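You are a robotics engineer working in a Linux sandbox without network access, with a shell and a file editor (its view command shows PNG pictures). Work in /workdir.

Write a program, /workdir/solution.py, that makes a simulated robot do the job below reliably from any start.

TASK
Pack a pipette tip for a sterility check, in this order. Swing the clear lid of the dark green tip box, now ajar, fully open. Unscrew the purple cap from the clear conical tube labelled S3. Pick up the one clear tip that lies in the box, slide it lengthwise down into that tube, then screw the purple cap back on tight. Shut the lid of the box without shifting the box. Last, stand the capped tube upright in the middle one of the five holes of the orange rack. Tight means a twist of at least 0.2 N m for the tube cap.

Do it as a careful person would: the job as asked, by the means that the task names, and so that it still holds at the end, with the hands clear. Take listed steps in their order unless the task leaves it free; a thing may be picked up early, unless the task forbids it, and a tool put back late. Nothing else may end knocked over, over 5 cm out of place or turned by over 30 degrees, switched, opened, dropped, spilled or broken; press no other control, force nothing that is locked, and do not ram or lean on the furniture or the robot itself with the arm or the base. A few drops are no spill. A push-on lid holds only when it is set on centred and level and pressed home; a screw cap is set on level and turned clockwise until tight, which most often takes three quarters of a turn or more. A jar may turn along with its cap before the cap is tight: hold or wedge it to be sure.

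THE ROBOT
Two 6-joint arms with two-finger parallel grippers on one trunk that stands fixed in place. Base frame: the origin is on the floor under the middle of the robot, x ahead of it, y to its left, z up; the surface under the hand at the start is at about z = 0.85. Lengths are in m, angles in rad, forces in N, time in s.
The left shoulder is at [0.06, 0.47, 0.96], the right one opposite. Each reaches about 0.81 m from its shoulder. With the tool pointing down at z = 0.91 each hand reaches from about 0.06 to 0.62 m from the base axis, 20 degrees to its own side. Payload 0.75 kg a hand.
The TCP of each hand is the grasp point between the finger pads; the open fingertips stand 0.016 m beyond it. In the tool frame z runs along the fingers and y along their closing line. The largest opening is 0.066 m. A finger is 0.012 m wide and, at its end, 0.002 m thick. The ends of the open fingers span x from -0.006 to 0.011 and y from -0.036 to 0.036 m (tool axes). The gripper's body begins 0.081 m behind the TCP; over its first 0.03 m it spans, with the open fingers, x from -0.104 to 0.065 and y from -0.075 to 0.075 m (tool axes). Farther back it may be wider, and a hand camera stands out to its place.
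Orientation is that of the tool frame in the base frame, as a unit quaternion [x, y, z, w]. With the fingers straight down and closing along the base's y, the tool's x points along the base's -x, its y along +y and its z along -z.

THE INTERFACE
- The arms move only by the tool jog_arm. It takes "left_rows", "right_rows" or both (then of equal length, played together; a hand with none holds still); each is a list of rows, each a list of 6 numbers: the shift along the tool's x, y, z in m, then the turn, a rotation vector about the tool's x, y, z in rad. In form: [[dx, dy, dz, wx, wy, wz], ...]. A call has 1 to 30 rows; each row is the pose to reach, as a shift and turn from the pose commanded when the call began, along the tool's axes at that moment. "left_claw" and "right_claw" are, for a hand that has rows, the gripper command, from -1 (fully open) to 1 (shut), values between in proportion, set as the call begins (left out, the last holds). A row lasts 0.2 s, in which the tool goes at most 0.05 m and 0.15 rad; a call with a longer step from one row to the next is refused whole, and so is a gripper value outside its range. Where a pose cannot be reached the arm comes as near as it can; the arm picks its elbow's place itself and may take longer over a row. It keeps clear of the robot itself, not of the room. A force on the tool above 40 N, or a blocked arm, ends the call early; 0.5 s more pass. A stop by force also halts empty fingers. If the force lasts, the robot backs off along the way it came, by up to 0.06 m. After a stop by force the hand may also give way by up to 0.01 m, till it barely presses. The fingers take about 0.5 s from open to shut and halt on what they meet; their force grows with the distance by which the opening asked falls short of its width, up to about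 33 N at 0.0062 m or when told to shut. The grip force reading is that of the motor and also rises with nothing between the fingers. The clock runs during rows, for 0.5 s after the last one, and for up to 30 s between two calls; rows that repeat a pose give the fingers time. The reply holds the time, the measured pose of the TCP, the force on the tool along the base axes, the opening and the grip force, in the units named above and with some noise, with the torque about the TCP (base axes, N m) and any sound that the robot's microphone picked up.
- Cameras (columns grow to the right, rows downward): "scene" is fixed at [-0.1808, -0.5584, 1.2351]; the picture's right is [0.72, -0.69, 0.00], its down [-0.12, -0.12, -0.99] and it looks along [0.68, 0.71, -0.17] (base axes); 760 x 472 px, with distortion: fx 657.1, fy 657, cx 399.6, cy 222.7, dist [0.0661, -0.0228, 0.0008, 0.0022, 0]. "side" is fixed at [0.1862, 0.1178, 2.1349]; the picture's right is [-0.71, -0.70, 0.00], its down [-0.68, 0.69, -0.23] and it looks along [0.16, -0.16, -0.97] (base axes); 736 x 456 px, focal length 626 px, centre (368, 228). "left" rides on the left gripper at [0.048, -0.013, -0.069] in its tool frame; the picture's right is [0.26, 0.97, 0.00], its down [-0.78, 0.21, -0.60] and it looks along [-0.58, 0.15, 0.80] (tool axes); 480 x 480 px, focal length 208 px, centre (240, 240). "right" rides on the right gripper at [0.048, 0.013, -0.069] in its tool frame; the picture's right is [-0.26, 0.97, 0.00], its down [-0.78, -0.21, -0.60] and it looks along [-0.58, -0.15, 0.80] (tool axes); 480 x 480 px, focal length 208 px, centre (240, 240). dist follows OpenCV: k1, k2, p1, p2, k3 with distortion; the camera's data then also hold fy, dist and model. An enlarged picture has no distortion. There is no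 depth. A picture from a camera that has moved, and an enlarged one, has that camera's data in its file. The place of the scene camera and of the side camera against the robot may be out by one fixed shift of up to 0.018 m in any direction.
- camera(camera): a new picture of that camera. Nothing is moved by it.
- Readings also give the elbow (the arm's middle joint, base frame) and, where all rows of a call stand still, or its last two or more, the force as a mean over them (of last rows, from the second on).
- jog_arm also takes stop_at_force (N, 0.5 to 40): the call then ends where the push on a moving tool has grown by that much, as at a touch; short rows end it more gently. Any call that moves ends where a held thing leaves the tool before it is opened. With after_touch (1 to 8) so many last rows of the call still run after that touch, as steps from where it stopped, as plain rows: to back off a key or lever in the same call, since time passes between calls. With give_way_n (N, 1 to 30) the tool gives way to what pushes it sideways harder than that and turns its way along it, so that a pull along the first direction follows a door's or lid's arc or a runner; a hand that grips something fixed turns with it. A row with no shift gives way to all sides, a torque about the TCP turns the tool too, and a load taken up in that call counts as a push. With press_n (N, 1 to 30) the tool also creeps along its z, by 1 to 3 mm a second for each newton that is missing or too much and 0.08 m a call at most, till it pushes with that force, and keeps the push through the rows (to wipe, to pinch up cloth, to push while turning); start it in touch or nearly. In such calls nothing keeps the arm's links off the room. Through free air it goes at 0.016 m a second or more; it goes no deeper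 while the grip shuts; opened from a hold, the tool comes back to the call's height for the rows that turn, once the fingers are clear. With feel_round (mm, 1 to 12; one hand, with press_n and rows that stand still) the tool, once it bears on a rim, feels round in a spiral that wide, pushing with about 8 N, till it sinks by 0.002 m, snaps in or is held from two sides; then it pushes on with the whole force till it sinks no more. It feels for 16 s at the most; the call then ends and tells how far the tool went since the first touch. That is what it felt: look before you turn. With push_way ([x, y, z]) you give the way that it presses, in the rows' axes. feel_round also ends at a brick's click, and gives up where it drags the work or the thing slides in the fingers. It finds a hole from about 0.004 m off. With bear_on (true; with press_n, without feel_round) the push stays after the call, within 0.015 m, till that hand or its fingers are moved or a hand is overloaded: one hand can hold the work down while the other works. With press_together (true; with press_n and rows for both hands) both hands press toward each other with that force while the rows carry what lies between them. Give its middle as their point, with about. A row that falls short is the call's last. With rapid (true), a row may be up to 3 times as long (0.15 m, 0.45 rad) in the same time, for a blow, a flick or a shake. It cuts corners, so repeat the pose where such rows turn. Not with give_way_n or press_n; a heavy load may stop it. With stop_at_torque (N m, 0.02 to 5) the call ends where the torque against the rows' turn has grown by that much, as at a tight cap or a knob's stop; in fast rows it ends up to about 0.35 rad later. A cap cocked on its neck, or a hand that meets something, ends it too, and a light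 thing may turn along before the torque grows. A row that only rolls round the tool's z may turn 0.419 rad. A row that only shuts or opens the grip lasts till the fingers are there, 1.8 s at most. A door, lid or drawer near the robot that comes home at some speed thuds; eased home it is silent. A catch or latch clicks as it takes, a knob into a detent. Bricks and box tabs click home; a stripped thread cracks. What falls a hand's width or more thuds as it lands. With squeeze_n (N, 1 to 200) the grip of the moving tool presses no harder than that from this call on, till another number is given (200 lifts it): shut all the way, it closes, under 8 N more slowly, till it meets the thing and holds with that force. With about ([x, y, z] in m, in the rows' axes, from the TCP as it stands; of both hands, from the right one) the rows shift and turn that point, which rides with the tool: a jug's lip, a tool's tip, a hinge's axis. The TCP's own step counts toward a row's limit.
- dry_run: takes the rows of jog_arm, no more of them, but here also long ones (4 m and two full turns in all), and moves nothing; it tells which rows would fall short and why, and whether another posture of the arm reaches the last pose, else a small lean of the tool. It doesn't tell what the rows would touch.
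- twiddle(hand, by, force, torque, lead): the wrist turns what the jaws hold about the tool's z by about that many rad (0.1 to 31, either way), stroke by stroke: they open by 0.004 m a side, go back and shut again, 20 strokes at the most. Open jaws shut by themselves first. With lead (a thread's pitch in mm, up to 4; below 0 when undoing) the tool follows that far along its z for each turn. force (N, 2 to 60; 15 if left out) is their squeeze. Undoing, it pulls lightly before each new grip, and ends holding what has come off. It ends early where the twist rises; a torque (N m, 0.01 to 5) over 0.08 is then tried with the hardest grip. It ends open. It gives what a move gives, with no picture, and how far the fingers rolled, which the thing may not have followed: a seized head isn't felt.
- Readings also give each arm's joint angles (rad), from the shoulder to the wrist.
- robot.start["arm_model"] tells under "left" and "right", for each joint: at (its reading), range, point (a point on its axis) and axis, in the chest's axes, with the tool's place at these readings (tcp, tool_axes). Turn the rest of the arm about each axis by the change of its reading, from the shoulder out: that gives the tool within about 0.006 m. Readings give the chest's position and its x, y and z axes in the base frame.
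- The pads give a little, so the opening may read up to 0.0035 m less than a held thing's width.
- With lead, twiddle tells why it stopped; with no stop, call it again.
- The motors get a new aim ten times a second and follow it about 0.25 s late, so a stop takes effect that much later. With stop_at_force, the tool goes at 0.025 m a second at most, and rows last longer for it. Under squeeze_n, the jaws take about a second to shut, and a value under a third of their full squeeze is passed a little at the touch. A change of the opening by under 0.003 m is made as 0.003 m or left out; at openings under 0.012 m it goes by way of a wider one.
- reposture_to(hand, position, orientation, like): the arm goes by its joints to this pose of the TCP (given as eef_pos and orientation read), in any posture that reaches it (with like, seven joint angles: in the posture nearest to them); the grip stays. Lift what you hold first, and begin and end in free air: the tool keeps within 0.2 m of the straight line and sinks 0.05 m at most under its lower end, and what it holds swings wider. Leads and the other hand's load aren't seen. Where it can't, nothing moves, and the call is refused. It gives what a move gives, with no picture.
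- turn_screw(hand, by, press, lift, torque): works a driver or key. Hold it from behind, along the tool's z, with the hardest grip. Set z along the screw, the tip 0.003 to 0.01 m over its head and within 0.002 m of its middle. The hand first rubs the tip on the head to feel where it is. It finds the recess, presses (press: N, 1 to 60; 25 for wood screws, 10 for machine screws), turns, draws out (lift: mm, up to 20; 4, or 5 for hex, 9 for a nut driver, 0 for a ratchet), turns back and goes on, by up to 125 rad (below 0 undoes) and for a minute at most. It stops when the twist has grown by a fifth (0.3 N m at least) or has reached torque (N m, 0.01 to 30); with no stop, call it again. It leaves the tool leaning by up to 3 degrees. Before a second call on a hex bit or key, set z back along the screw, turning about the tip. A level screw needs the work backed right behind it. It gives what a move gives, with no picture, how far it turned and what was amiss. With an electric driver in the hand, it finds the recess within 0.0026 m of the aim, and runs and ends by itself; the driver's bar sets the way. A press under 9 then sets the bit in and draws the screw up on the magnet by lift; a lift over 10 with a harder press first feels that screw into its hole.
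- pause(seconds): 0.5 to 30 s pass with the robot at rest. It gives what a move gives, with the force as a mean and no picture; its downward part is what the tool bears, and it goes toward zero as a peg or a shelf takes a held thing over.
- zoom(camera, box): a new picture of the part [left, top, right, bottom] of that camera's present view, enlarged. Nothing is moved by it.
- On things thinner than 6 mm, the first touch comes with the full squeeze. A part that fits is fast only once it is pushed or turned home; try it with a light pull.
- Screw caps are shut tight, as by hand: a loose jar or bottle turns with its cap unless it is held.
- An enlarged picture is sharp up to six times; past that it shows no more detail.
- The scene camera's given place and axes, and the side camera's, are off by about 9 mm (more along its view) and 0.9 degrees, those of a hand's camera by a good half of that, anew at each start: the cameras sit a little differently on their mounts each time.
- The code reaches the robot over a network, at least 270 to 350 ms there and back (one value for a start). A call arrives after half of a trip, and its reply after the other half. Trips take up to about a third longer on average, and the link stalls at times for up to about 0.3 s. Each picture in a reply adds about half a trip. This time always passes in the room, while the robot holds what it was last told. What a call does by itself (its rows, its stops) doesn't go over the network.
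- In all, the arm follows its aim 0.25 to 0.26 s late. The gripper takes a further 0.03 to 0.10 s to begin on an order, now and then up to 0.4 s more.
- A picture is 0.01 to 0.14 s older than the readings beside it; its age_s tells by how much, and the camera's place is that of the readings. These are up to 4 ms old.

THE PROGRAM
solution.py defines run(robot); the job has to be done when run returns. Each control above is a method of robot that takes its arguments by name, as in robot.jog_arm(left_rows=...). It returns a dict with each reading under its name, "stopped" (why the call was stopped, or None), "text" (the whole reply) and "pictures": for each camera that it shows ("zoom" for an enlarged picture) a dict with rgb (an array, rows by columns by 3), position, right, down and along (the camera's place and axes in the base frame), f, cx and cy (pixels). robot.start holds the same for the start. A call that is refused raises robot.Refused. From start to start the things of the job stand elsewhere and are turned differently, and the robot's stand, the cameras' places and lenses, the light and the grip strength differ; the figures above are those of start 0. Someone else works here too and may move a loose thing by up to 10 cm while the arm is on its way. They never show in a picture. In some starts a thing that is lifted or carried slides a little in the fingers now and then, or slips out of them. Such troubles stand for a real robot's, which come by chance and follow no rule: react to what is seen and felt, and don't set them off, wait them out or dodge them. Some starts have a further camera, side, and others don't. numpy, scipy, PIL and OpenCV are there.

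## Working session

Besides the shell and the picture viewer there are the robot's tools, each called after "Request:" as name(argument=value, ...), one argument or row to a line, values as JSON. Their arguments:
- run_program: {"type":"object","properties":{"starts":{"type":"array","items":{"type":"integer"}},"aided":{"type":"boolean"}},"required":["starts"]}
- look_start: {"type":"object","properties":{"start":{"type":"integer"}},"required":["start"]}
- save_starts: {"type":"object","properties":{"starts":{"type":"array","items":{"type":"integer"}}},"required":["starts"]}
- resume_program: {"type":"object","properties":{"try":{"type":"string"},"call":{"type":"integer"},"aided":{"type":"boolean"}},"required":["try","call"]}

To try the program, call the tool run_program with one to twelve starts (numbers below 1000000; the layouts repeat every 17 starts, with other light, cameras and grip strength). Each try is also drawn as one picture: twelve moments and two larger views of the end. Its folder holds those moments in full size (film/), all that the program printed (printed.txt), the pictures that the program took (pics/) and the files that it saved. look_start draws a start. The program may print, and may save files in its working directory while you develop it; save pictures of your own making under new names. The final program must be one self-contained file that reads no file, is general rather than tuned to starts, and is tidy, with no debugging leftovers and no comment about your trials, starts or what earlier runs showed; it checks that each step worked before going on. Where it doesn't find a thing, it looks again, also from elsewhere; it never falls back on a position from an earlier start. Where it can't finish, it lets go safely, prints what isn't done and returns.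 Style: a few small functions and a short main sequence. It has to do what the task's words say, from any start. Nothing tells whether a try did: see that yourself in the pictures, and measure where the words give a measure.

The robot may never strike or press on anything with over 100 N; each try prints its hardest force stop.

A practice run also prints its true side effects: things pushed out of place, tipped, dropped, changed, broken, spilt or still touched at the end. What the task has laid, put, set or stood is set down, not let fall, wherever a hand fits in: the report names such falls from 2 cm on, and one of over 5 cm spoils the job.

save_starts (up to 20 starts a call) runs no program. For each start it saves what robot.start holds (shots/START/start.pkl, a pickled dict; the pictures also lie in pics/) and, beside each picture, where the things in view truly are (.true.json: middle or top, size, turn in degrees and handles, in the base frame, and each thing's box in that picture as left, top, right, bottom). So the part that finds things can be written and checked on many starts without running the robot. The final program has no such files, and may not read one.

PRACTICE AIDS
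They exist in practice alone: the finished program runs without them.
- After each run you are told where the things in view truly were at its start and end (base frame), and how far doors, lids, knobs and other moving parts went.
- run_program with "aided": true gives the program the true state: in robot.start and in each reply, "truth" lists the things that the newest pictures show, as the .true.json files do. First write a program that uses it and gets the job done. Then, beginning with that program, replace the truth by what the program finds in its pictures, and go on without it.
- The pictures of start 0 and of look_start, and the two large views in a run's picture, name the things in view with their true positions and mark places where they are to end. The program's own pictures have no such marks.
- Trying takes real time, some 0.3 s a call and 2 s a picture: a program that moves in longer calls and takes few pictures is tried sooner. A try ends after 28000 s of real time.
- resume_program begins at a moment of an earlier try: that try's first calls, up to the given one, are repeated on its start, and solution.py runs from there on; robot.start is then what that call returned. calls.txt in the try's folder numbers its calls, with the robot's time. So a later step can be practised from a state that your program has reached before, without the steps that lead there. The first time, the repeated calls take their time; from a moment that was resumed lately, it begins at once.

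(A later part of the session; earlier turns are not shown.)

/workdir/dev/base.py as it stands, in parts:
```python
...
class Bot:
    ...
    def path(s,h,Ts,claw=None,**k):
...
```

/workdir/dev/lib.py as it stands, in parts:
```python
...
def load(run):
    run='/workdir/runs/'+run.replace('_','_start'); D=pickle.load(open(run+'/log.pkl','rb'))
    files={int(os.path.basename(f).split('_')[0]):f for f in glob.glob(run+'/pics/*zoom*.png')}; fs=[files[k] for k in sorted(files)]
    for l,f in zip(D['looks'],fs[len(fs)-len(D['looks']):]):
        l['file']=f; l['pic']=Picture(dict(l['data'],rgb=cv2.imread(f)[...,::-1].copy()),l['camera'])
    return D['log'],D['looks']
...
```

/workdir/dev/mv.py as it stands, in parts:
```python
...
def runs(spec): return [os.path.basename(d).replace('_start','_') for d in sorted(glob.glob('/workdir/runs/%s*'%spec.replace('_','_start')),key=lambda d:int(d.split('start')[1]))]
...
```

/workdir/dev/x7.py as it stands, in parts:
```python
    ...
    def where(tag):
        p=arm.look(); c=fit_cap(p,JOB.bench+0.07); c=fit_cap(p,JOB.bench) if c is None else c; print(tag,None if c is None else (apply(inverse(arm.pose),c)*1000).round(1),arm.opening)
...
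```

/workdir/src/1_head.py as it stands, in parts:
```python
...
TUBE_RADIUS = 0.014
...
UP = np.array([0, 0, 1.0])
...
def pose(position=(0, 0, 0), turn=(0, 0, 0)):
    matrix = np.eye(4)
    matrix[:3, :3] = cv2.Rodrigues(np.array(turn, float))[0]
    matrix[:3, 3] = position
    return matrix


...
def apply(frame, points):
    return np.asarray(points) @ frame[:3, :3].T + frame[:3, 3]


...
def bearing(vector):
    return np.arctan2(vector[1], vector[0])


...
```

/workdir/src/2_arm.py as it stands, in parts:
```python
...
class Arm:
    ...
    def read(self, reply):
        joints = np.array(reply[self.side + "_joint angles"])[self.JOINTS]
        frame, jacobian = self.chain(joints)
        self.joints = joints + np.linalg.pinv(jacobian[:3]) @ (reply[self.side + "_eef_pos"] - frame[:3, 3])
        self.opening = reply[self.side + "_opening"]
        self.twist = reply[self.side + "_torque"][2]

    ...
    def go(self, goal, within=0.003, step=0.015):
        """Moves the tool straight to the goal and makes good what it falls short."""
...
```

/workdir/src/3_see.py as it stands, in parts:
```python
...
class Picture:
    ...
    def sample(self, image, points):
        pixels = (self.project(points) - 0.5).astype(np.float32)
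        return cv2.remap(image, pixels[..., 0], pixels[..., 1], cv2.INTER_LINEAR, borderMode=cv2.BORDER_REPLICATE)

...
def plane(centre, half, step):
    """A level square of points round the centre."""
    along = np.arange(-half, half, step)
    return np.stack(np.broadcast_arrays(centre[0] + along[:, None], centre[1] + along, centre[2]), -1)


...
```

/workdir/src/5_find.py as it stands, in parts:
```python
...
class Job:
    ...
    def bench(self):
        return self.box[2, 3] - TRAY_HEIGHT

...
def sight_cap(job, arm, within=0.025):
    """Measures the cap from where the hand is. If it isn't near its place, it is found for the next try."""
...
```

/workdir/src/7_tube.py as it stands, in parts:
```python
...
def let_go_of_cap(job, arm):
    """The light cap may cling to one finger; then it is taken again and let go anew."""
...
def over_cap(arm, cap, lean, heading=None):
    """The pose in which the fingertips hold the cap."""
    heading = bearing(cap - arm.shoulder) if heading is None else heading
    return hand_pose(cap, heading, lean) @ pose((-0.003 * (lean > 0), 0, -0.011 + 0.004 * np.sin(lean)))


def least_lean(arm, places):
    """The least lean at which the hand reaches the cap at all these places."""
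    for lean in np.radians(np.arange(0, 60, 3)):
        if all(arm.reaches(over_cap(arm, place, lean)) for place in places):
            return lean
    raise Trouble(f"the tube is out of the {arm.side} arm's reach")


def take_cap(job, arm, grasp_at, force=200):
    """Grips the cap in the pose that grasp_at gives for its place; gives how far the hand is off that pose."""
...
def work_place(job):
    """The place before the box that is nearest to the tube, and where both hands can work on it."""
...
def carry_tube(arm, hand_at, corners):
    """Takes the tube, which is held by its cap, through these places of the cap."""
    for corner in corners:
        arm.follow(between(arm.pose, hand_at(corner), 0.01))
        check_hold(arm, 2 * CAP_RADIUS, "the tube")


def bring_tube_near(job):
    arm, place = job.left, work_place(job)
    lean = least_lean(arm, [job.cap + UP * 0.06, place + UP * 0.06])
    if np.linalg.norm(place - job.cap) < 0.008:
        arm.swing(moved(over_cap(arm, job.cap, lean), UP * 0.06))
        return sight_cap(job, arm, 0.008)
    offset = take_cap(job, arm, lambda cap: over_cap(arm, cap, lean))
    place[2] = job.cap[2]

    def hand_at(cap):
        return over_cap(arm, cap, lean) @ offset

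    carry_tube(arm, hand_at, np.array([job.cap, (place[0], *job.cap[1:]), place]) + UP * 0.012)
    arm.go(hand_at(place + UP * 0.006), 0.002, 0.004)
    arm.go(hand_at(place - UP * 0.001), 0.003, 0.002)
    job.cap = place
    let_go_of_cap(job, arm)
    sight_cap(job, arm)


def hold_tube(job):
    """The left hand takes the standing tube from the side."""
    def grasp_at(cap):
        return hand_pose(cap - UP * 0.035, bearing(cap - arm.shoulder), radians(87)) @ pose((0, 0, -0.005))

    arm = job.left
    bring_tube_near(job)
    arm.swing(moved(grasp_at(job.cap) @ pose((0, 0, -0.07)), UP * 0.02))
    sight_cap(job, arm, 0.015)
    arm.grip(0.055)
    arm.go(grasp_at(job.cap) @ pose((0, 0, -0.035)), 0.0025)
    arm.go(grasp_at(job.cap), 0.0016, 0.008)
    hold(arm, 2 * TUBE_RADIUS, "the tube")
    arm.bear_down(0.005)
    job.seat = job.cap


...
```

```bash
cd /workdir && cat dev/lk.py dev/tr.py && python3 dev/lk.py 6 023_201:331:439
```

```text
exec(open('/workdir/dev/lib.py').read())
ims=[]
for spec in sys.argv[2:]:
    run,lo,hi=spec.split(':'); L,looks=load(run); ims+=[bgr(l) for l in looks if int(lo)<=l['n']<=int(hi)]
c=int(sys.argv[1])
while len(ims)%c: ims.append(ims[0]*0)
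im=np.vstack([np.hstack(ims[i:i+c]) for i in range(0,len(ims),c)]); s=min(1,1600/im.shape[1]); cv2.imwrite('v/a.png',cv2.resize(im,None,fx=s,fy=s,interpolation=cv2.INTER_AREA))
exec(open('/workdir/dev/lib.py').read())
run,lo,hi=sys.argv[1],int(sys.argv[2]),int(sys.argv[3]); L,looks=load(run); names=sys.argv[4].split(',') if len(sys.argv)>4 else []
N=dict(lid='tip box lid',box='tip box',tube='sample tube',cap='tube cap',tip='fresh pipette tip',rack='tube rack')
for n,name,k,r in L:
    if not lo<=n<=hi: continue
    if name=='follow': print('     miss',r['miss'].round(1)); continue
    if 'clock' not in r: print(n,name); continue
    side='left' if 'left_rows' in k or k.get('hand')=='left' else 'right'
    out='%d %s %s t=%.0f rows=%d'%(n,name[:6],side[0],r['clock'],len(k.get(side+'_rows',[])))+' p=%s op=%.4f F=%s Tz=%.2f q6=%.2f'%(np.round(r[side+'_eef_pos'],4),r[side+'_opening'],np.round(r[side+'_ft_force']).astype(int),r[side+'_torque'][2],r[side+'_joint angles'][6])
    for a in names:
        t=r['truth'].get(N[a])
        if t: out+=' %s%s'%(a,t['now'] if a=='lid' else '%s y%s t%s'%(t['centre'],t.get('yaw'),t.get('tilt')))
    print(out)
    if name=='twiddle' or r['stopped'] or 'press_n' in k or 'sound' in r['text']: print('      ',{a:b for a,b in k.items() if 'rows' not in a},[x for x in r['text'].split('\n') if not x.startswith(('left_','right_','chest','clock'))], [a for a in r if not a.startswith(('left_','right_','chest','clock'))])
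```

View /workdir/v/a.png

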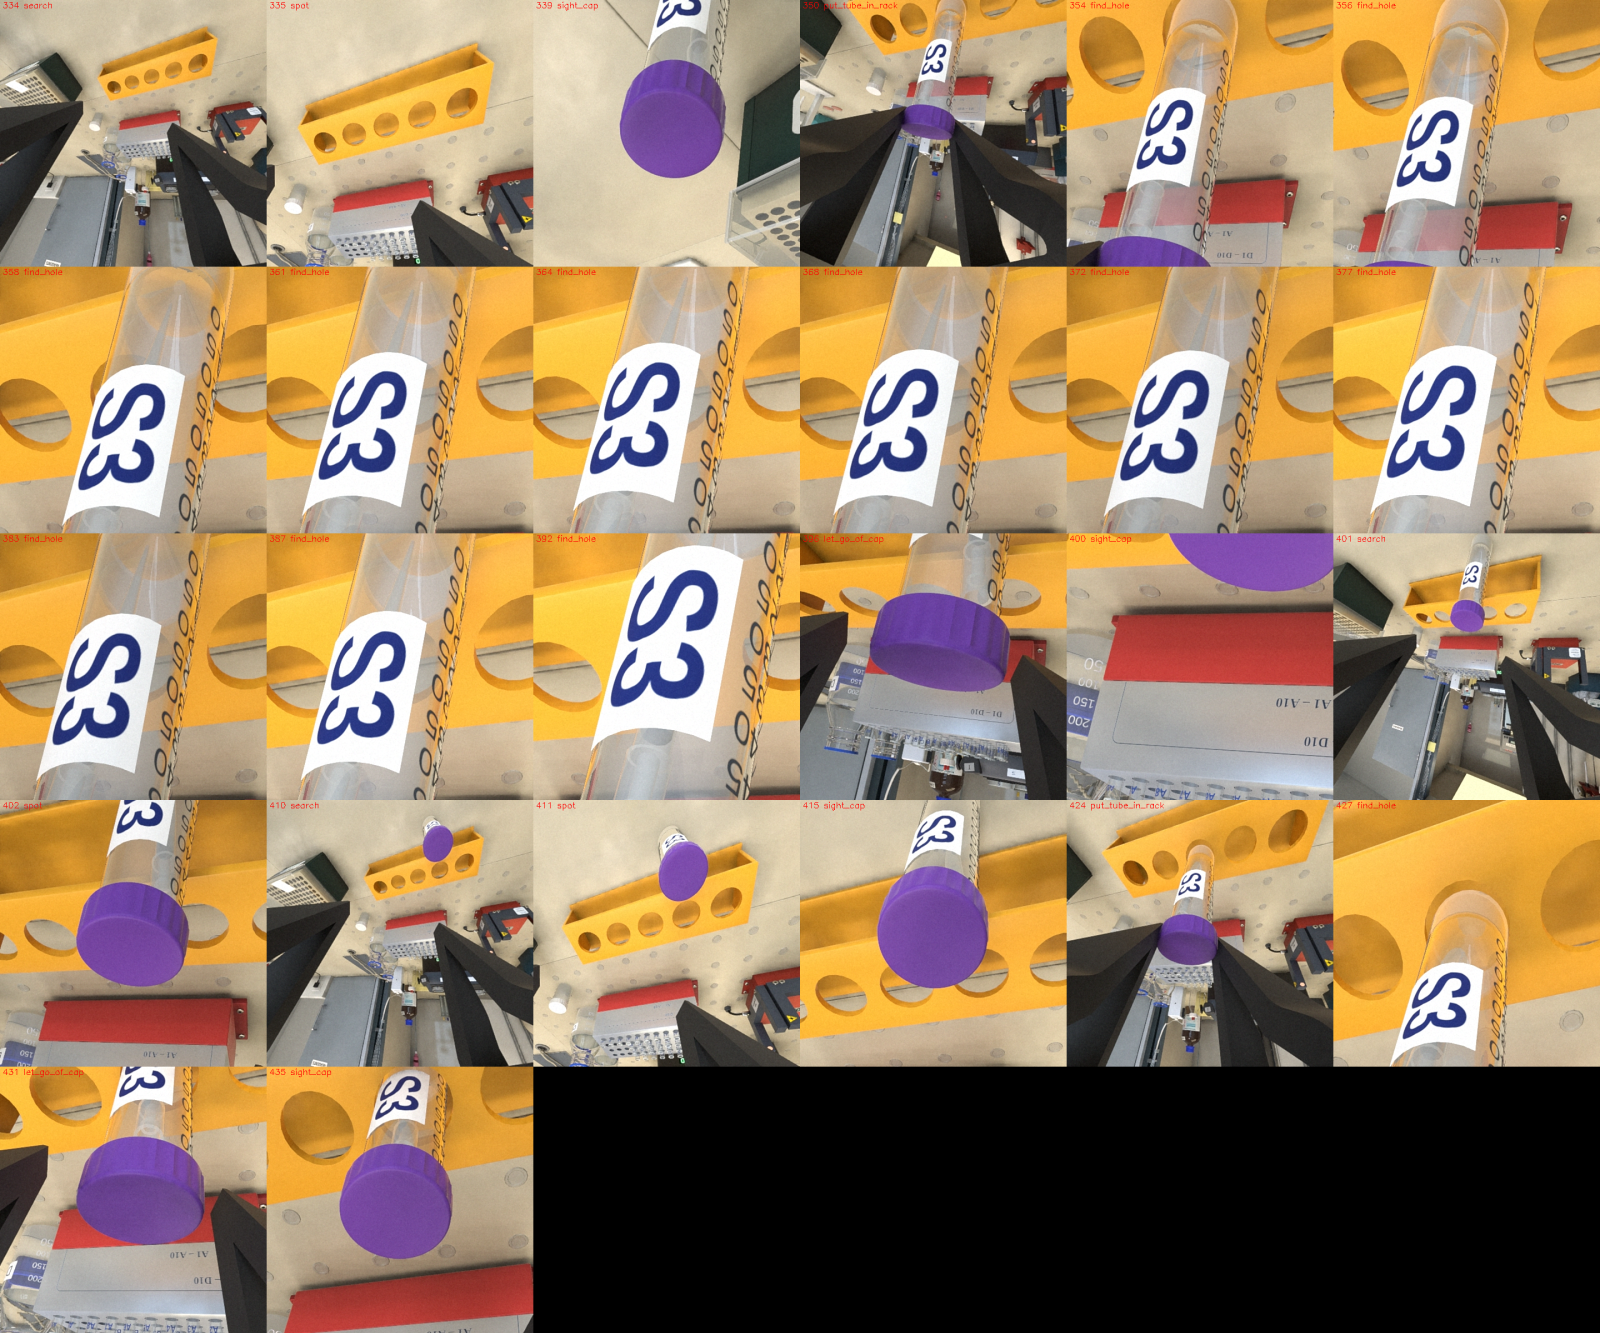

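```bash
cd /workdir && python3 - <<'E'
exec(open('/workdir/dev/lib.py').read())
L,looks=load('023_201')
for l in looks:
    if l['n']>331:
        t=l['tool']; print(l['n'],l['tag'][-2:],t[:3,3].round(4),'lean',np.degrees(np.arccos(-t[2,2])).round(1),'op',l['opening'],'cap',np.round(l['job']['cap'],4))
E
```

```text
334 ['find_rack', 'search'] [0.4753 0.2179 1.0958] lean 15.7 op 0.066 cap [ 0.3745 -0.0709  0.9611]
335 ['search', 'spot'] [0.4753 0.2179 1.0958] lean 15.7 op 0.066 cap [ 0.3745 -0.0709  0.9611]
339 ['take_cap', 'sight_cap'] [ 0.3735 -0.0691  1.0259] lean 38.8 op 0.066 cap [ 0.3745 -0.0709  0.9611]
350 ['stand_tube_in_rack', 'put_tube_in_rack'] [0.5291 0.2298 1.035 ] lean 38.9 op 0.034 cap [ 0.3748 -0.0697  0.9593]
354 ['put_tube_in_rack', 'find_hole'] [0.531  0.2297 1.0267] lean 38.5 op 0.034 cap [ 0.3748 -0.0697  0.9593]
356 ['put_tube_in_rack', 'find_hole'] [0.5227 0.2319 1.028 ] lean 39.1 op 0.034 cap [ 0.3748 -0.0697  0.9593]
358 ['put_tube_in_rack', 'find_hole'] [0.4982 0.2512 1.029 ] lean 39.1 op 0.034 cap [ 0.3748 -0.0697  0.9593]
361 ['put_tube_in_rack', 'find_hole'] [0.4934 0.2417 1.0286] lean 39.0 op 0.034 cap [ 0.3748 -0.0697  0.9593]
364 ['put_tube_in_rack', 'find_hole'] [0.4933 0.2435 1.0276] lean 38.6 op 0.034 cap [ 0.3748 -0.0697  0.9593]
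368 ['put_tube_in_rack', 'find_hole'] [0.4943 0.2414 1.0279] lean 38.8 op 0.034 cap [ 0.3748 -0.0697  0.9593]
372 ['put_tube_in_rack', 'find_hole'] [0.4947 0.2423 1.0278] lean 38.9 op 0.034 cap [ 0.3748 -0.0697  0.9593]
377 ['put_tube_in_rack', 'find_hole'] [0.4949 0.242  1.0278] lean 38.7 op 0.034 cap [ 0.3748 -0.0697  0.9593]
383 ['put_tube_in_rack', 'find_hole'] [0.4956 0.2422 1.0273] lean 39.0 op 0.0337 cap [ 0.3748 -0.0697  0.9593]
387 ['put_tube_in_rack', 'find_hole'] [0.4958 0.2409 1.0271] lean 38.9 op 0.0337 cap [ 0.3748 -0.0697  0.9593]
392 ['put_tube_in_rack', 'find_hole'] [0.4793 0.2591 1.0268] lean 38.8 op 0.0337 cap [ 0.3748 -0.0697  0.9593]
396 ['put_tube_in_rack', 'let_go_of_cap'] [0.4774 0.2608 0.971 ] lean 38.5 op 0.0528 cap [0.5337 0.2283 0.9651]
400 ['stand_tube_in_rack', 'sight_cap'] [0.4462 0.2761 1.024 ] lean 38.9 op 0.0657 cap [0.5337 0.2283 0.9651]
401 ['find_cap', 'search'] [0.4462 0.2761 1.024 ] lean 38.9 op 0.0657 cap [0.5337 0.2283 0.9651]
402 ['search', 'spot'] [0.4462 0.2761 1.024 ] lean 38.9 op 0.0657 cap [0.5337 0.2283 0.9651]
410 ['find_rack', 'search'] [0.4763 0.2183 1.0955] lean 15.8 op 0.0657 cap [0.4746 0.2619 0.9604]
411 ['search', 'spot'] [0.4763 0.2183 1.0955] lean 15.8 op 0.0657 cap [0.4746 0.2619 0.9604]
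415 ['take_cap', 'sight_cap'] [0.4736 0.2631 1.0291] lean 20.7 op 0.0657 cap [0.4746 0.2619 0.9604]
424 ['stand_tube_in_rack', 'put_tube_in_rack'] [0.5334 0.2288 1.0366] lean 20.9 op 0.0337 cap [0.4744 0.2616 0.9607]
427 ['put_tube_in_rack', 'find_hole'] [0.5335 0.2279 1.0289] lean 20.9 op 0.0337 cap [0.4744 0.2616 0.9607]
431 ['put_tube_in_rack', 'let_go_of_cap'] [0.534  0.2252 0.9747] lean 21.0 op 0.0528 cap [0.5342 0.2281 0.965 ]
435 ['stand_tube_in_rack', 'sight_cap'] [0.5161 0.2337 1.036 ] lean 21.3 op 0.0657 cap [0.5342 0.2281 0.965 ]
```

```bash
cd /workdir && cat dev/mv.py && python3 dev/mv.py 017 && python3 - <<'E'
exec(open('/workdir/dev/lib.py').read())
ims=[]
for d in sorted(glob.glob('runs/018_*')+glob.glob('runs/023_*')):
    run=os.path.basename(d).replace('start','')
    L,looks=load(run)
    for l in looks:
        if l['tag'][-1]=='put_tube_in_rack':
            t=l['tool']; print(run,int(run.split('_')[1])%17,l['n'],'lean',np.degrees(np.arccos(-t[2,2])).round(1),'cap',np.round(l['job']['cap'],3),'tool',t[:3,3].round(3)); break
E
```

```text
exec(open('/workdir/dev/lib.py').read())
# changes of a thing's true place, per call
def runs(spec): return [os.path.basename(d).replace('_start','_') for d in sorted(glob.glob('/workdir/runs/%s*'%spec.replace('_','_start')),key=lambda d:int(d.split('start')[1]))]
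def logs(run): return pickle.load(open('/workdir/runs/'+run.replace('_','_start')+'/log.pkl','rb'))
if __name__=='__main__':
  for run in runs(sys.argv[1]):
    L=logs(run)['log']; last=None; out=[]; lid=None; l0=None
    for n,name,k,r in L:
        t=r.get('truth',{})
        if 'tip box lid' in t: l0,lid=lid,t['tip box lid']['now']
        if 'tip box' in t:
            c=np.r_[np.array(t['tip box']['centre'][:2])*1000,t['tip box']['yaw']]
            if last is not None and abs(c-last).max()>0.5: out.append('#%d lid%.0f>%.0f %s'%(n,l0,lid,(c-last).round().astype(int)))
            last=c
    print(run,' | '.join(out))
017_106 #75 lid30>106 [ 2  0 -1] | #76 lid106>115 [1 0 1] | #77 lid115>115 [-1 -1  0] | #201 lid115>115 [0 1 0] | #202 lid115>115 [4 0 0] | #311 lid115>115 [-1  2 -1] | #313 lid115>115 [-1  1  0] | #322 lid62>62 [-1  1  0]
017_112 #77 lid30>104 [1 0 0] | #78 lid104>115 [1 0 0] | #79 lid115>115 [-1  0  0] | #281 lid115>115 [-1  2  0] | #289 lid115>62 [ 0  0 -1] | #292 lid62>62 [-1  1  0]
017_118 #70 lid30>106 [1 0 0] | #268 lid115>115 [-1  2  0] | #277 lid115>63 [ 0  0 -1] | #280 lid62>62 [-1  1  0] | #294 lid62>-0 [-1  1  0]
017_122 #77 lid30>105 [1 0 1] | #78 lid105>115 [1 1 0] | #282 lid115>115 [ 0  1 -1] | #286 lid115>115 [-1  0  0] | #305 lid62>-0 [-1  1 -1]
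017_201 #69 lid30>106 [1 0 0] | #70 lid106>115 [1 0 0] | #201 lid115>115 [-1  0  0]
017_222 #81 lid105>115 [1 0 0] | #82 lid115>115 [-1  0  0] | #181 lid115>115 [1 0 0] | #272 lid115>62 [-1  0 -1]
017_243 #82 lid30>105 [1 0 0] | #83 lid105>115 [1 0 0] | #281 lid115>115 [-1  1  0] | #282 lid115>115 [0 1 0] | #288 lid115>66 [-4  1 -2]
017_264 #81 lid107>115 [1 0 0] | #82 lid115>115 [-1  0  0] | #285 lid115>115 [-1  1  0] | #286 lid115>115 [0 1 0] | #293 lid115>64 [-1  0 -1] | #296 lid64>64 [-1  1  0]
017_285 
017_306 #73 lid30>105 [2 0 0]
017_327 #82 lid30>107 [0 0 1] | #83 lid107>115 [ 0  0 -1]
017_348 #78 lid106>115 [1 0 0] | #79 lid115>115 [-1  0  0] | #285 lid115>62 [-1  0 -1] | #288 lid61>61 [0 1 0]
018_285 13 337 lean 11.7 cap [ 0.281 -0.     0.961] tool [0.457 0.107 1.034]
018_306 0 346 lean 11.5 cap [ 0.285 -0.013  0.959] tool [0.461 0.11  1.035]
018_401 10 351 lean 14.6 cap [ 0.297 -0.019  0.959] tool [0.471 0.112 1.036]
018_402 11 495 lean 11.8 cap [ 0.296 -0.02   0.961] tool [0.467 0.109 1.04 ]
018_403 12 352 lean 12.0 cap [ 0.292 -0.013  0.96 ] tool [0.464 0.11  1.037]
018_404 13 364 lean 11.6 cap [ 0.28  -0.005  0.96 ] tool [0.456 0.107 1.038]
018_406 15 345 lean 21.0 cap [ 0.263 -0.018  0.959] tool [0.444 0.071 1.037]
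018_407 16 347 lean 11.7 cap [ 0.298 -0.012  0.959] tool [0.472 0.11  1.033]
018_409 1 349 lean 26.7 cap [ 0.311 -0.037  0.959] tool [0.501 0.124 1.035]
023_201 14 350 lean 38.9 cap [ 0.375 -0.07   0.959] tool [0.529 0.23  1.035]
023_405 14 359 lean 38.5 cap [ 0.369 -0.07   0.96 ] tool [0.53  0.228 1.032]
023_406 15 345 lean 21.1 cap [ 0.262 -0.014  0.959] tool [0.446 0.07  1.037]
023_410 2 351 lean 15.1 cap [ 0.294 -0.037  0.959] tool [0.471 0.105 1.037]
023_415 7 341 lean 14.8 cap [ 0.296 -0.03   0.961] tool [0.465 0.103 1.04 ]
023_416 8 365 lean 14.9 cap [ 0.304 -0.014  0.961] tool [0.48  0.105 1.039]
023_417 9 353 lean 17.9 cap [ 0.278 -0.041  0.957] tool [0.452 0.123 1.033]
023_418 10 373 lean 14.8 cap [ 0.298 -0.014  0.959] tool [0.47  0.111 1.035]
023_419 11 351 lean 12.0 cap [ 0.302 -0.019  0.961] tool [0.47  0.107 1.039]
023_420 12 343 lean 11.6 cap [ 0.291 -0.012  0.959] tool [0.464 0.111 1.035]
023_421 13 355 lean 11.7 cap [ 0.28  -0.005  0.96 ] tool [0.457 0.108 1.035]
023_422 14 347 lean 38.3 cap [ 0.377 -0.071  0.959] tool [0.531 0.23  1.033]
```

```bash
cd /workdir && python3 dev/lk.py 4 018_409:349:365 023_406:345:356 023_417:353:360
```

```text
(no output)
```

View /workdir/v/a.png

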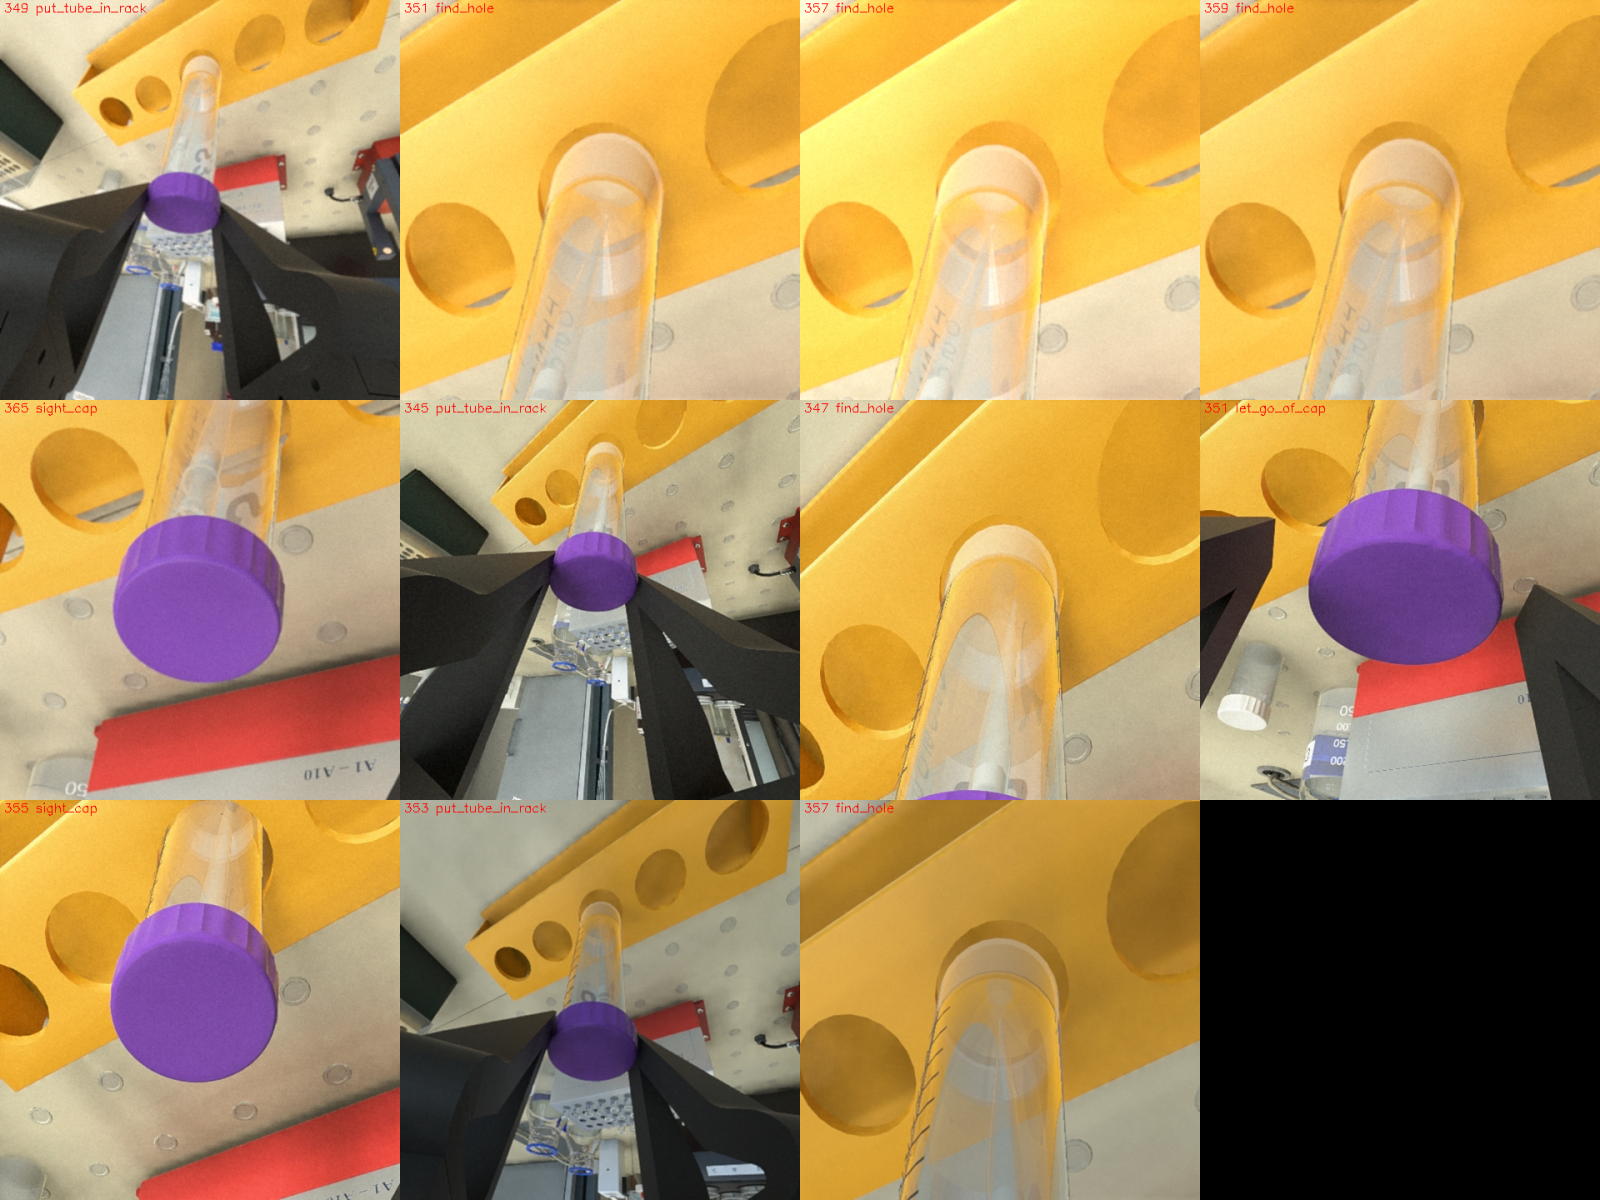

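```bash
cd /workdir && cat > dev/t31.py <<'E'
exec(open('/workdir/dev/lib.py').read())
exec(open('/workdir/dev/mv.py').read().split("if __name__")[0].split('\n',1)[1])
for spec in sys.argv[1:]:
  for run in runs(spec):
    L,looks=load(run); out=[]
    cap0=None
    for l in looks:
        if l['tag'][-1]=='find_hole' and len(out)<2:
            pic=l['pic']; t=l['tool']; lean=np.arccos(-t[2,2])
            cap=apply(t,(0.003,0,0.011-0.004*np.sin(lean))); guess=cap-UP*0.11
            image=pic.rgb[..., 2] / (pic.rgb[..., 0] + 10.0)
            points = plane(guess, 0.035, 0.0004); lv = pic.sample(image.astype(np.float32), points)
            contrast = np.clip(lv - cv2.GaussianBlur(lv, (0, 0), 3), -0.04, 0.04) / 0.04
            def stencil(points):
                distance = np.linalg.norm(points, axis=-1); gap = (TUBE_RADIUS - distance) / 0.0008
                return gap * np.exp(-gap ** 2 / 2) * (points[..., 0] > 0.1 * distance)
            step=0.0004; square = plane((0, 0, 0), (int(0.1 / step) + 0.5) * step, step) + (step / 2, step / 2, 0)
            w=stencil(square[..., :2] @ pose(turn=UP * bearing(pic.camera[:3,3]-guess))[:2, :2]).astype(np.float32)
            m=cv2.filter2D(contrast.astype(np.float32), -1, w / w[w > 0].sum(), borderType=cv2.BORDER_CONSTANT)
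            i=np.unravel_index(m.argmax(),m.shape); far=np.linalg.norm(points-points[i],axis=-1)>0.004; m2=np.where(far,m,-9); j=np.unravel_index(m2.argmax(),m.shape)
            out.append('%.2f @%s  2nd %.2f d%.0f'%(m[i],((points[i]-guess)[:2]*1000).round(),m[j],np.linalg.norm(points[j]-points[i])*1000))
    if out: print(run,' | '.join(out))
E
python3 dev/t31.py 018 023; python3 dev/tr.py 017_243 277 293 box; python3 dev/tr.py 017_112 277 293 box
```

```text
018_285 1.93 @[-0. -0.]  2nd 0.53 d8 | 1.97 @[-0.  0.]  2nd 0.55 d8
018_306 1.74 @[-0. -0.]  2nd 0.83 d16
018_401 1.58 @[-1.  1.]  2nd 0.70 d14 | 1.65 @[-1.  2.]  2nd 0.63 d20
018_402 1.67 @[ 1. -1.]  2nd 0.87 d18
018_403 1.87 @[-0.  1.]  2nd 0.94 d18
018_404 1.58 @[-1.  0.]  2nd 0.69 d14 | 1.69 @[-1.  1.]  2nd 0.68 d19
018_407 1.79 @[-1.  1.]  2nd 0.74 d16
018_409 1.82 @[-1.  3.]  2nd 0.79 d16 | 1.82 @[-1.  2.]  2nd 0.76 d16
023_201 0.94 @[ 9. -2.]  2nd 0.91 d31 | 0.91 @[ 34. -22.]  2nd 0.87 d31
023_405 0.88 @[11. -2.]  2nd 0.84 d12 | 0.70 @[ 33. -12.]  2nd 0.64 d24
023_406 1.84 @[-1.  1.]  2nd 0.84 d17
023_410 1.81 @[-1.  3.]  2nd 0.79 d24 | 1.87 @[-1.  2.]  2nd 0.80 d24
023_415 1.91 @[0. 3.]  2nd 1.01 d17 | 1.93 @[0. 3.]  2nd 1.04 d17
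023_416 1.89 @[-1.  1.]  2nd 0.64 d13 | 1.90 @[-1.  1.]  2nd 0.73 d15
023_417 1.77 @[ 1. -0.]  2nd 0.67 d15
023_418 1.74 @[0. 2.]  2nd 0.69 d18
023_419 1.72 @[-0. -0.]  2nd 0.59 d16
023_420 1.71 @[-0.  1.]  2nd 1.05 d19
023_421 1.79 @[ 1. -0.]  2nd 0.61 d17 | 1.86 @[ 1. -1.]  2nd 0.61 d18
023_422 1.86 @[1. 1.]  2nd 0.91 d12
277 jog_ar l t=537 rows=1 p=[ 0.4454 -0.0911  0.9942] op=0.0048 F=[-1  0 -2] Tz=0.20 q6=-0.95 box[0.472, -0.15, 0.895] y-90.0 t0
278 jog_ar l t=539 rows=7 p=[ 0.4455 -0.0902  0.9639] op=0.0048 F=[-3  3 -3] Tz=0.24 q6=-1.04 box[0.472, -0.15, 0.895] y-90.0 t0
     miss [-0.6  0.3 -5.9]
279 jog_ar l t=541 rows=4 p=[ 0.4466 -0.0914  0.9678] op=0.0048 F=[  7 -10   0] Tz=-0.14 q6=-1.04 box[0.472, -0.15, 0.895] y-90.0 t0
     miss [ 0.5 -1.  -2. ]
280 jog_ar l t=542 rows=4 p=[ 0.4467 -0.09    0.9693] op=0.0048 F=[ 5 -5 -1] Tz=-0.02 q6=-1.04 box[0.472, -0.15, 0.895] y-90.0 t0
     miss [ 0.7  0.4 -0.5]
281 jog_ar l t=545 rows=9 p=[ 0.4469 -0.0907  0.9615] op=0.0048 F=[ 2 -3  1] Tz=0.25 q6=-1.11 box[0.471, -0.149, 0.895] y-90.0 t0
     miss [ 0.4 -0.4  9.7]
282 jog_ar r t=547 rows=6 p=[ 0.4816 -0.2212  1.1315] op=0.0659 F=[ 0  0 -1] Tz=-0.04 q6=-0.79 box[0.471, -0.148, 0.895] y-90.0 t0
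283 repost r t=549 rows=0 p=[ 0.5774 -0.2078  1.0841] op=0.0659 F=[3 0 6] Tz=0.39 q6=-1.67 box[0.471, -0.148, 0.895] y-90.0 t0
284 repost r t=551 rows=0 p=[ 0.5821 -0.2069  1.0638] op=0.0659 F=[0 0 4] Tz=0.41 q6=-1.67 box[0.471, -0.148, 0.895] y-90.0 t0
285 jog_ar r t=552 rows=1 p=[ 0.5824 -0.2072  1.0629] op=0.0659 F=[-1  1 -2] Tz=-0.43 q6=-1.67 box[0.471, -0.148, 0.895] y-90.0 t0
286 jog_ar r t=553 rows=4 p=[ 0.5822 -0.2075  1.0494] op=0.0659 F=[-4  0 -2] Tz=-0.40 q6=-1.71 box[0.471, -0.148, 0.895] y-90.0 t0
     miss [ 0.2 -0.1 -1.1]
287 jog_ar r t=556 rows=8 p=[ 0.5826 -0.2071  0.9983] op=0.0659 F=[-3  0 -2] Tz=0.22 q6=-1.87 box[0.471, -0.148, 0.895] y-90.0 t0
     miss [ 0.1  0.6 -1.7]
288 jog_ar r t=563 rows=29 p=[ 0.4829 -0.2085  1.0295] op=0.0659 F=[ 3  0 -2] Tz=0.01 q6=-1.97 box[0.467, -0.147, 0.895] y-92.0 t0
     miss [ 1.1 -0.9 -0.8]
289 jog_ar r t=565 rows=7 p=[ 0.4859 -0.2076  1.0784] op=0.0659 F=[ 0  0 -4] Tz=-0.13 q6=-1.77 box[0.467, -0.147, 0.895] y-92.0 t0
     miss [-0.5 -0.4 -2.4]
290 jog_ar r t=567 rows=6 p=[ 0.4859 -0.2076  1.0788] op=0.0659 F=[ 1  0 -3] Tz=-0.17 q6=-1.77 box[0.467, -0.147, 0.895] y-92.0 t0
291 jog_ar l t=570 rows=9 p=[ 0.4455 -0.0895  0.9859] op=0.0048 F=[ 5 -3  0] Tz=-0.21 q6=-1.00 box[0.467, -0.147, 0.895] y-92.0 t0
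     miss [-0.6  0.8 -4.8]
292 repost l t=571 rows=0 p=[ 0.4393 -0.0821  1.0755] op=0.0048 F=[ 7 -6 -3] Tz=-0.06 q6=-1.00 box[0.467, -0.147, 0.895] y-92.0 t0
293 repost l t=574 rows=0 p=[0.253  0.3978 1.1618] op=0.0048 F=[ 9 -2  9] Tz=0.00 q6=0.07 box[0.467, -0.147, 0.895] y-92.0 t0
277 repost l t=529 rows=0 p=[ 0.3975 -0.0899  0.9927] op=0.0048 F=[-1  3  4] Tz=-0.18 q6=-1.00 box[0.421, -0.15, 0.895] y-90.0 t0
278 jog_ar l t=530 rows=1 p=[ 0.3972 -0.0892  0.9908] op=0.0048 F=[-5  5 -4] Tz=0.22 q6=-1.00 box[0.421, -0.15, 0.895] y-90.0 t0
279 jog_ar l t=532 rows=6 p=[ 0.3984 -0.0885  0.9651] op=0.0048 F=[-4  2 -2] Tz=0.21 q6=-1.11 box[0.421, -0.15, 0.895] y-90.0 t0
     miss [ 0.1  0.7 -2.6]
280 jog_ar l t=534 rows=4 p=[ 0.3992 -0.0893  0.9662] op=0.0048 F=[ 2 -2 -2] Tz=0.15 q6=-1.11 box[0.421, -0.15, 0.895] y-90.0 t0
     miss [ 0.9 -0.2 -1.5]
281 jog_ar l t=537 rows=9 p=[ 0.3996 -0.0905  0.9585] op=0.0048 F=[ 4 -5  3] Tz=-0.22 q6=-1.21 box[0.42, -0.148, 0.895] y-90.0 t0
     miss [ 0.8 -1.4  8.6]
282 jog_ar r t=539 rows=6 p=[ 0.4357 -0.2268  1.1232] op=0.0656 F=[ 1  0 -1] Tz=0.02 q6=-0.88 box[0.42, -0.148, 0.895] y-90.0 t0
283 repost r t=541 rows=0 p=[ 0.5246 -0.1985  1.0791] op=0.0656 F=[3 0 6] Tz=0.37 q6=-1.80 box[0.42, -0.148, 0.895] y-90.0 t0
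284 repost r t=542 rows=0 p=[ 0.5295 -0.1976  1.0595] op=0.0656 F=[1 1 5] Tz=-0.25 q6=-1.81 box[0.42, -0.148, 0.895] y-90.0 t0
285 jog_ar r t=543 rows=1 p=[ 0.5294 -0.1978  1.0576] op=0.0656 F=[-3 -1 -2] Tz=-0.08 q6=-1.80 box[0.42, -0.148, 0.895] y-90.0 t0
286 jog_ar r t=545 rows=4 p=[ 0.5306 -0.1975  1.0434] op=0.0656 F=[9 3 0] Tz=-0.27 q6=-1.85 box[0.42, -0.148, 0.895] y-90.0 t0
     miss [ 2.3 -0.2 -2.8]
287 jog_ar r t=546 rows=4 p=[ 0.5278 -0.1975  1.0456] op=0.0656 F=[ 1  0 -3] Tz=-0.12 q6=-1.86 box[0.42, -0.148, 0.895] y-90.0 t0
     miss [-0.5 -0.3 -0.7]
288 jog_ar r t=549 rows=8 p=[ 0.5289 -0.1966  0.9986] op=0.0656 F=[ 2 -1 -2] Tz=0.15 q6=-2.02 box[0.42, -0.148, 0.895] y-90.0 t0
     miss [0.3 0.2 0.8]
289 jog_ar r t=556 rows=29 p=[ 0.4274 -0.1977  1.03  ] op=0.0656 F=[4 0 0] Tz=0.05 q6=-2.08 box[0.42, -0.148, 0.895] y-91.0 t0
     miss [-0.2 -0.2  0.1]
290 jog_ar r t=558 rows=7 p=[ 0.4311 -0.1979  1.0765] op=0.0656 F=[ 3  2 -1] Tz=-0.21 q6=-1.85 box[0.42, -0.148, 0.895] y-91.0 t0
     miss [-1.   0.1 -1.5]
291 jog_ar r t=560 rows=6 p=[ 0.4311 -0.1978  1.0767] op=0.0656 F=[3 1 0] Tz=-0.23 q6=-1.85 box[0.42, -0.148, 0.895] y-91.0 t0
292 jog_ar l t=562 rows=9 p=[ 0.3977 -0.0894  0.9799] op=0.0048 F=[-2  2 -4] Tz=0.26 q6=-1.08 box[0.419, -0.147, 0.895] y-91.0 t0
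     miss [-0.7  0.6 -8.3]
293 repost l t=564 rows=0 p=[ 0.393  -0.0825  1.0648] op=0.0048 F=[ 4 -5 -6] Tz=0.10 q6=-1.08 box[0.419, -0.147, 0.895] y-91.0 t0
```

```bash
cd /workdir && cp -r src old/src_023 && python3 - <<'E'
import re
p='src/7_tube.py'; s=open(p).read()
a=s.index('def bring_tube_near'); b=s.index('def hold_tube')
s=s[:a]+'''def move_tube(job, place):
    """Stands the tube at another place on the bench."""
    def hand_at(cap):
        return over_cap(arm, cap, lean) @ offset

    arm = job.left
    lean = least_lean(arm, [job.cap + UP * 0.06, place + UP * 0.06])
    offset = take_cap(job, arm, lambda cap: over_cap(arm, cap, lean))
    place = np.r_[place[:2], job.cap[2]]
    carry_tube(arm, hand_at, np.array([job.cap, (place[0], *job.cap[1:]), place]) + UP * 0.012)
    arm.go(hand_at(place + UP * 0.006), 0.002, 0.004)
    arm.go(hand_at(place - UP * 0.001), 0.003, 0.002)
    job.cap = place
    let_go_of_cap(job, arm)
    sight_cap(job, arm)


'''+s[b:]
s=s.replace('''    arm = job.left
    bring_tube_near(job)
''','''    arm, place = job.left, work_place(job)
    if np.linalg.norm(place - job.cap) > 0.008:
        move_tube(job, place)
''')
open(p,'w').write(s)
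E
grep -n "def hold_tube" -A 18 src/7_tube.py
```

```text
117:def hold_tube(job):
118-    """The left hand takes the standing tube from the side."""
119-    def grasp_at(cap):
120-        return hand_pose(cap - UP * 0.035, bearing(cap - arm.shoulder), radians(87)) @ pose((0, 0, -0.005))
121-
122-    arm, place = job.left, work_place(job)
123-    if np.linalg.norm(place - job.cap) > 0.008:
124-        move_tube(job, place)
125-    arm.swing(moved(grasp_at(job.cap) @ pose((0, 0, -0.07)), UP * 0.02))
126-    sight_cap(job, arm, 0.015)
127-    arm.grip(0.055)
128-    arm.go(grasp_at(job.cap) @ pose((0, 0, -0.035)), 0.0025)
129-    arm.go(grasp_at(job.cap), 0.0016, 0.008)
130-    hold(arm, 2 * TUBE_RADIUS, "the tube")
131-    arm.bear_down(0.005)
132-    job.seat = job.cap
133-
134-
135-def release_tube(job):
```

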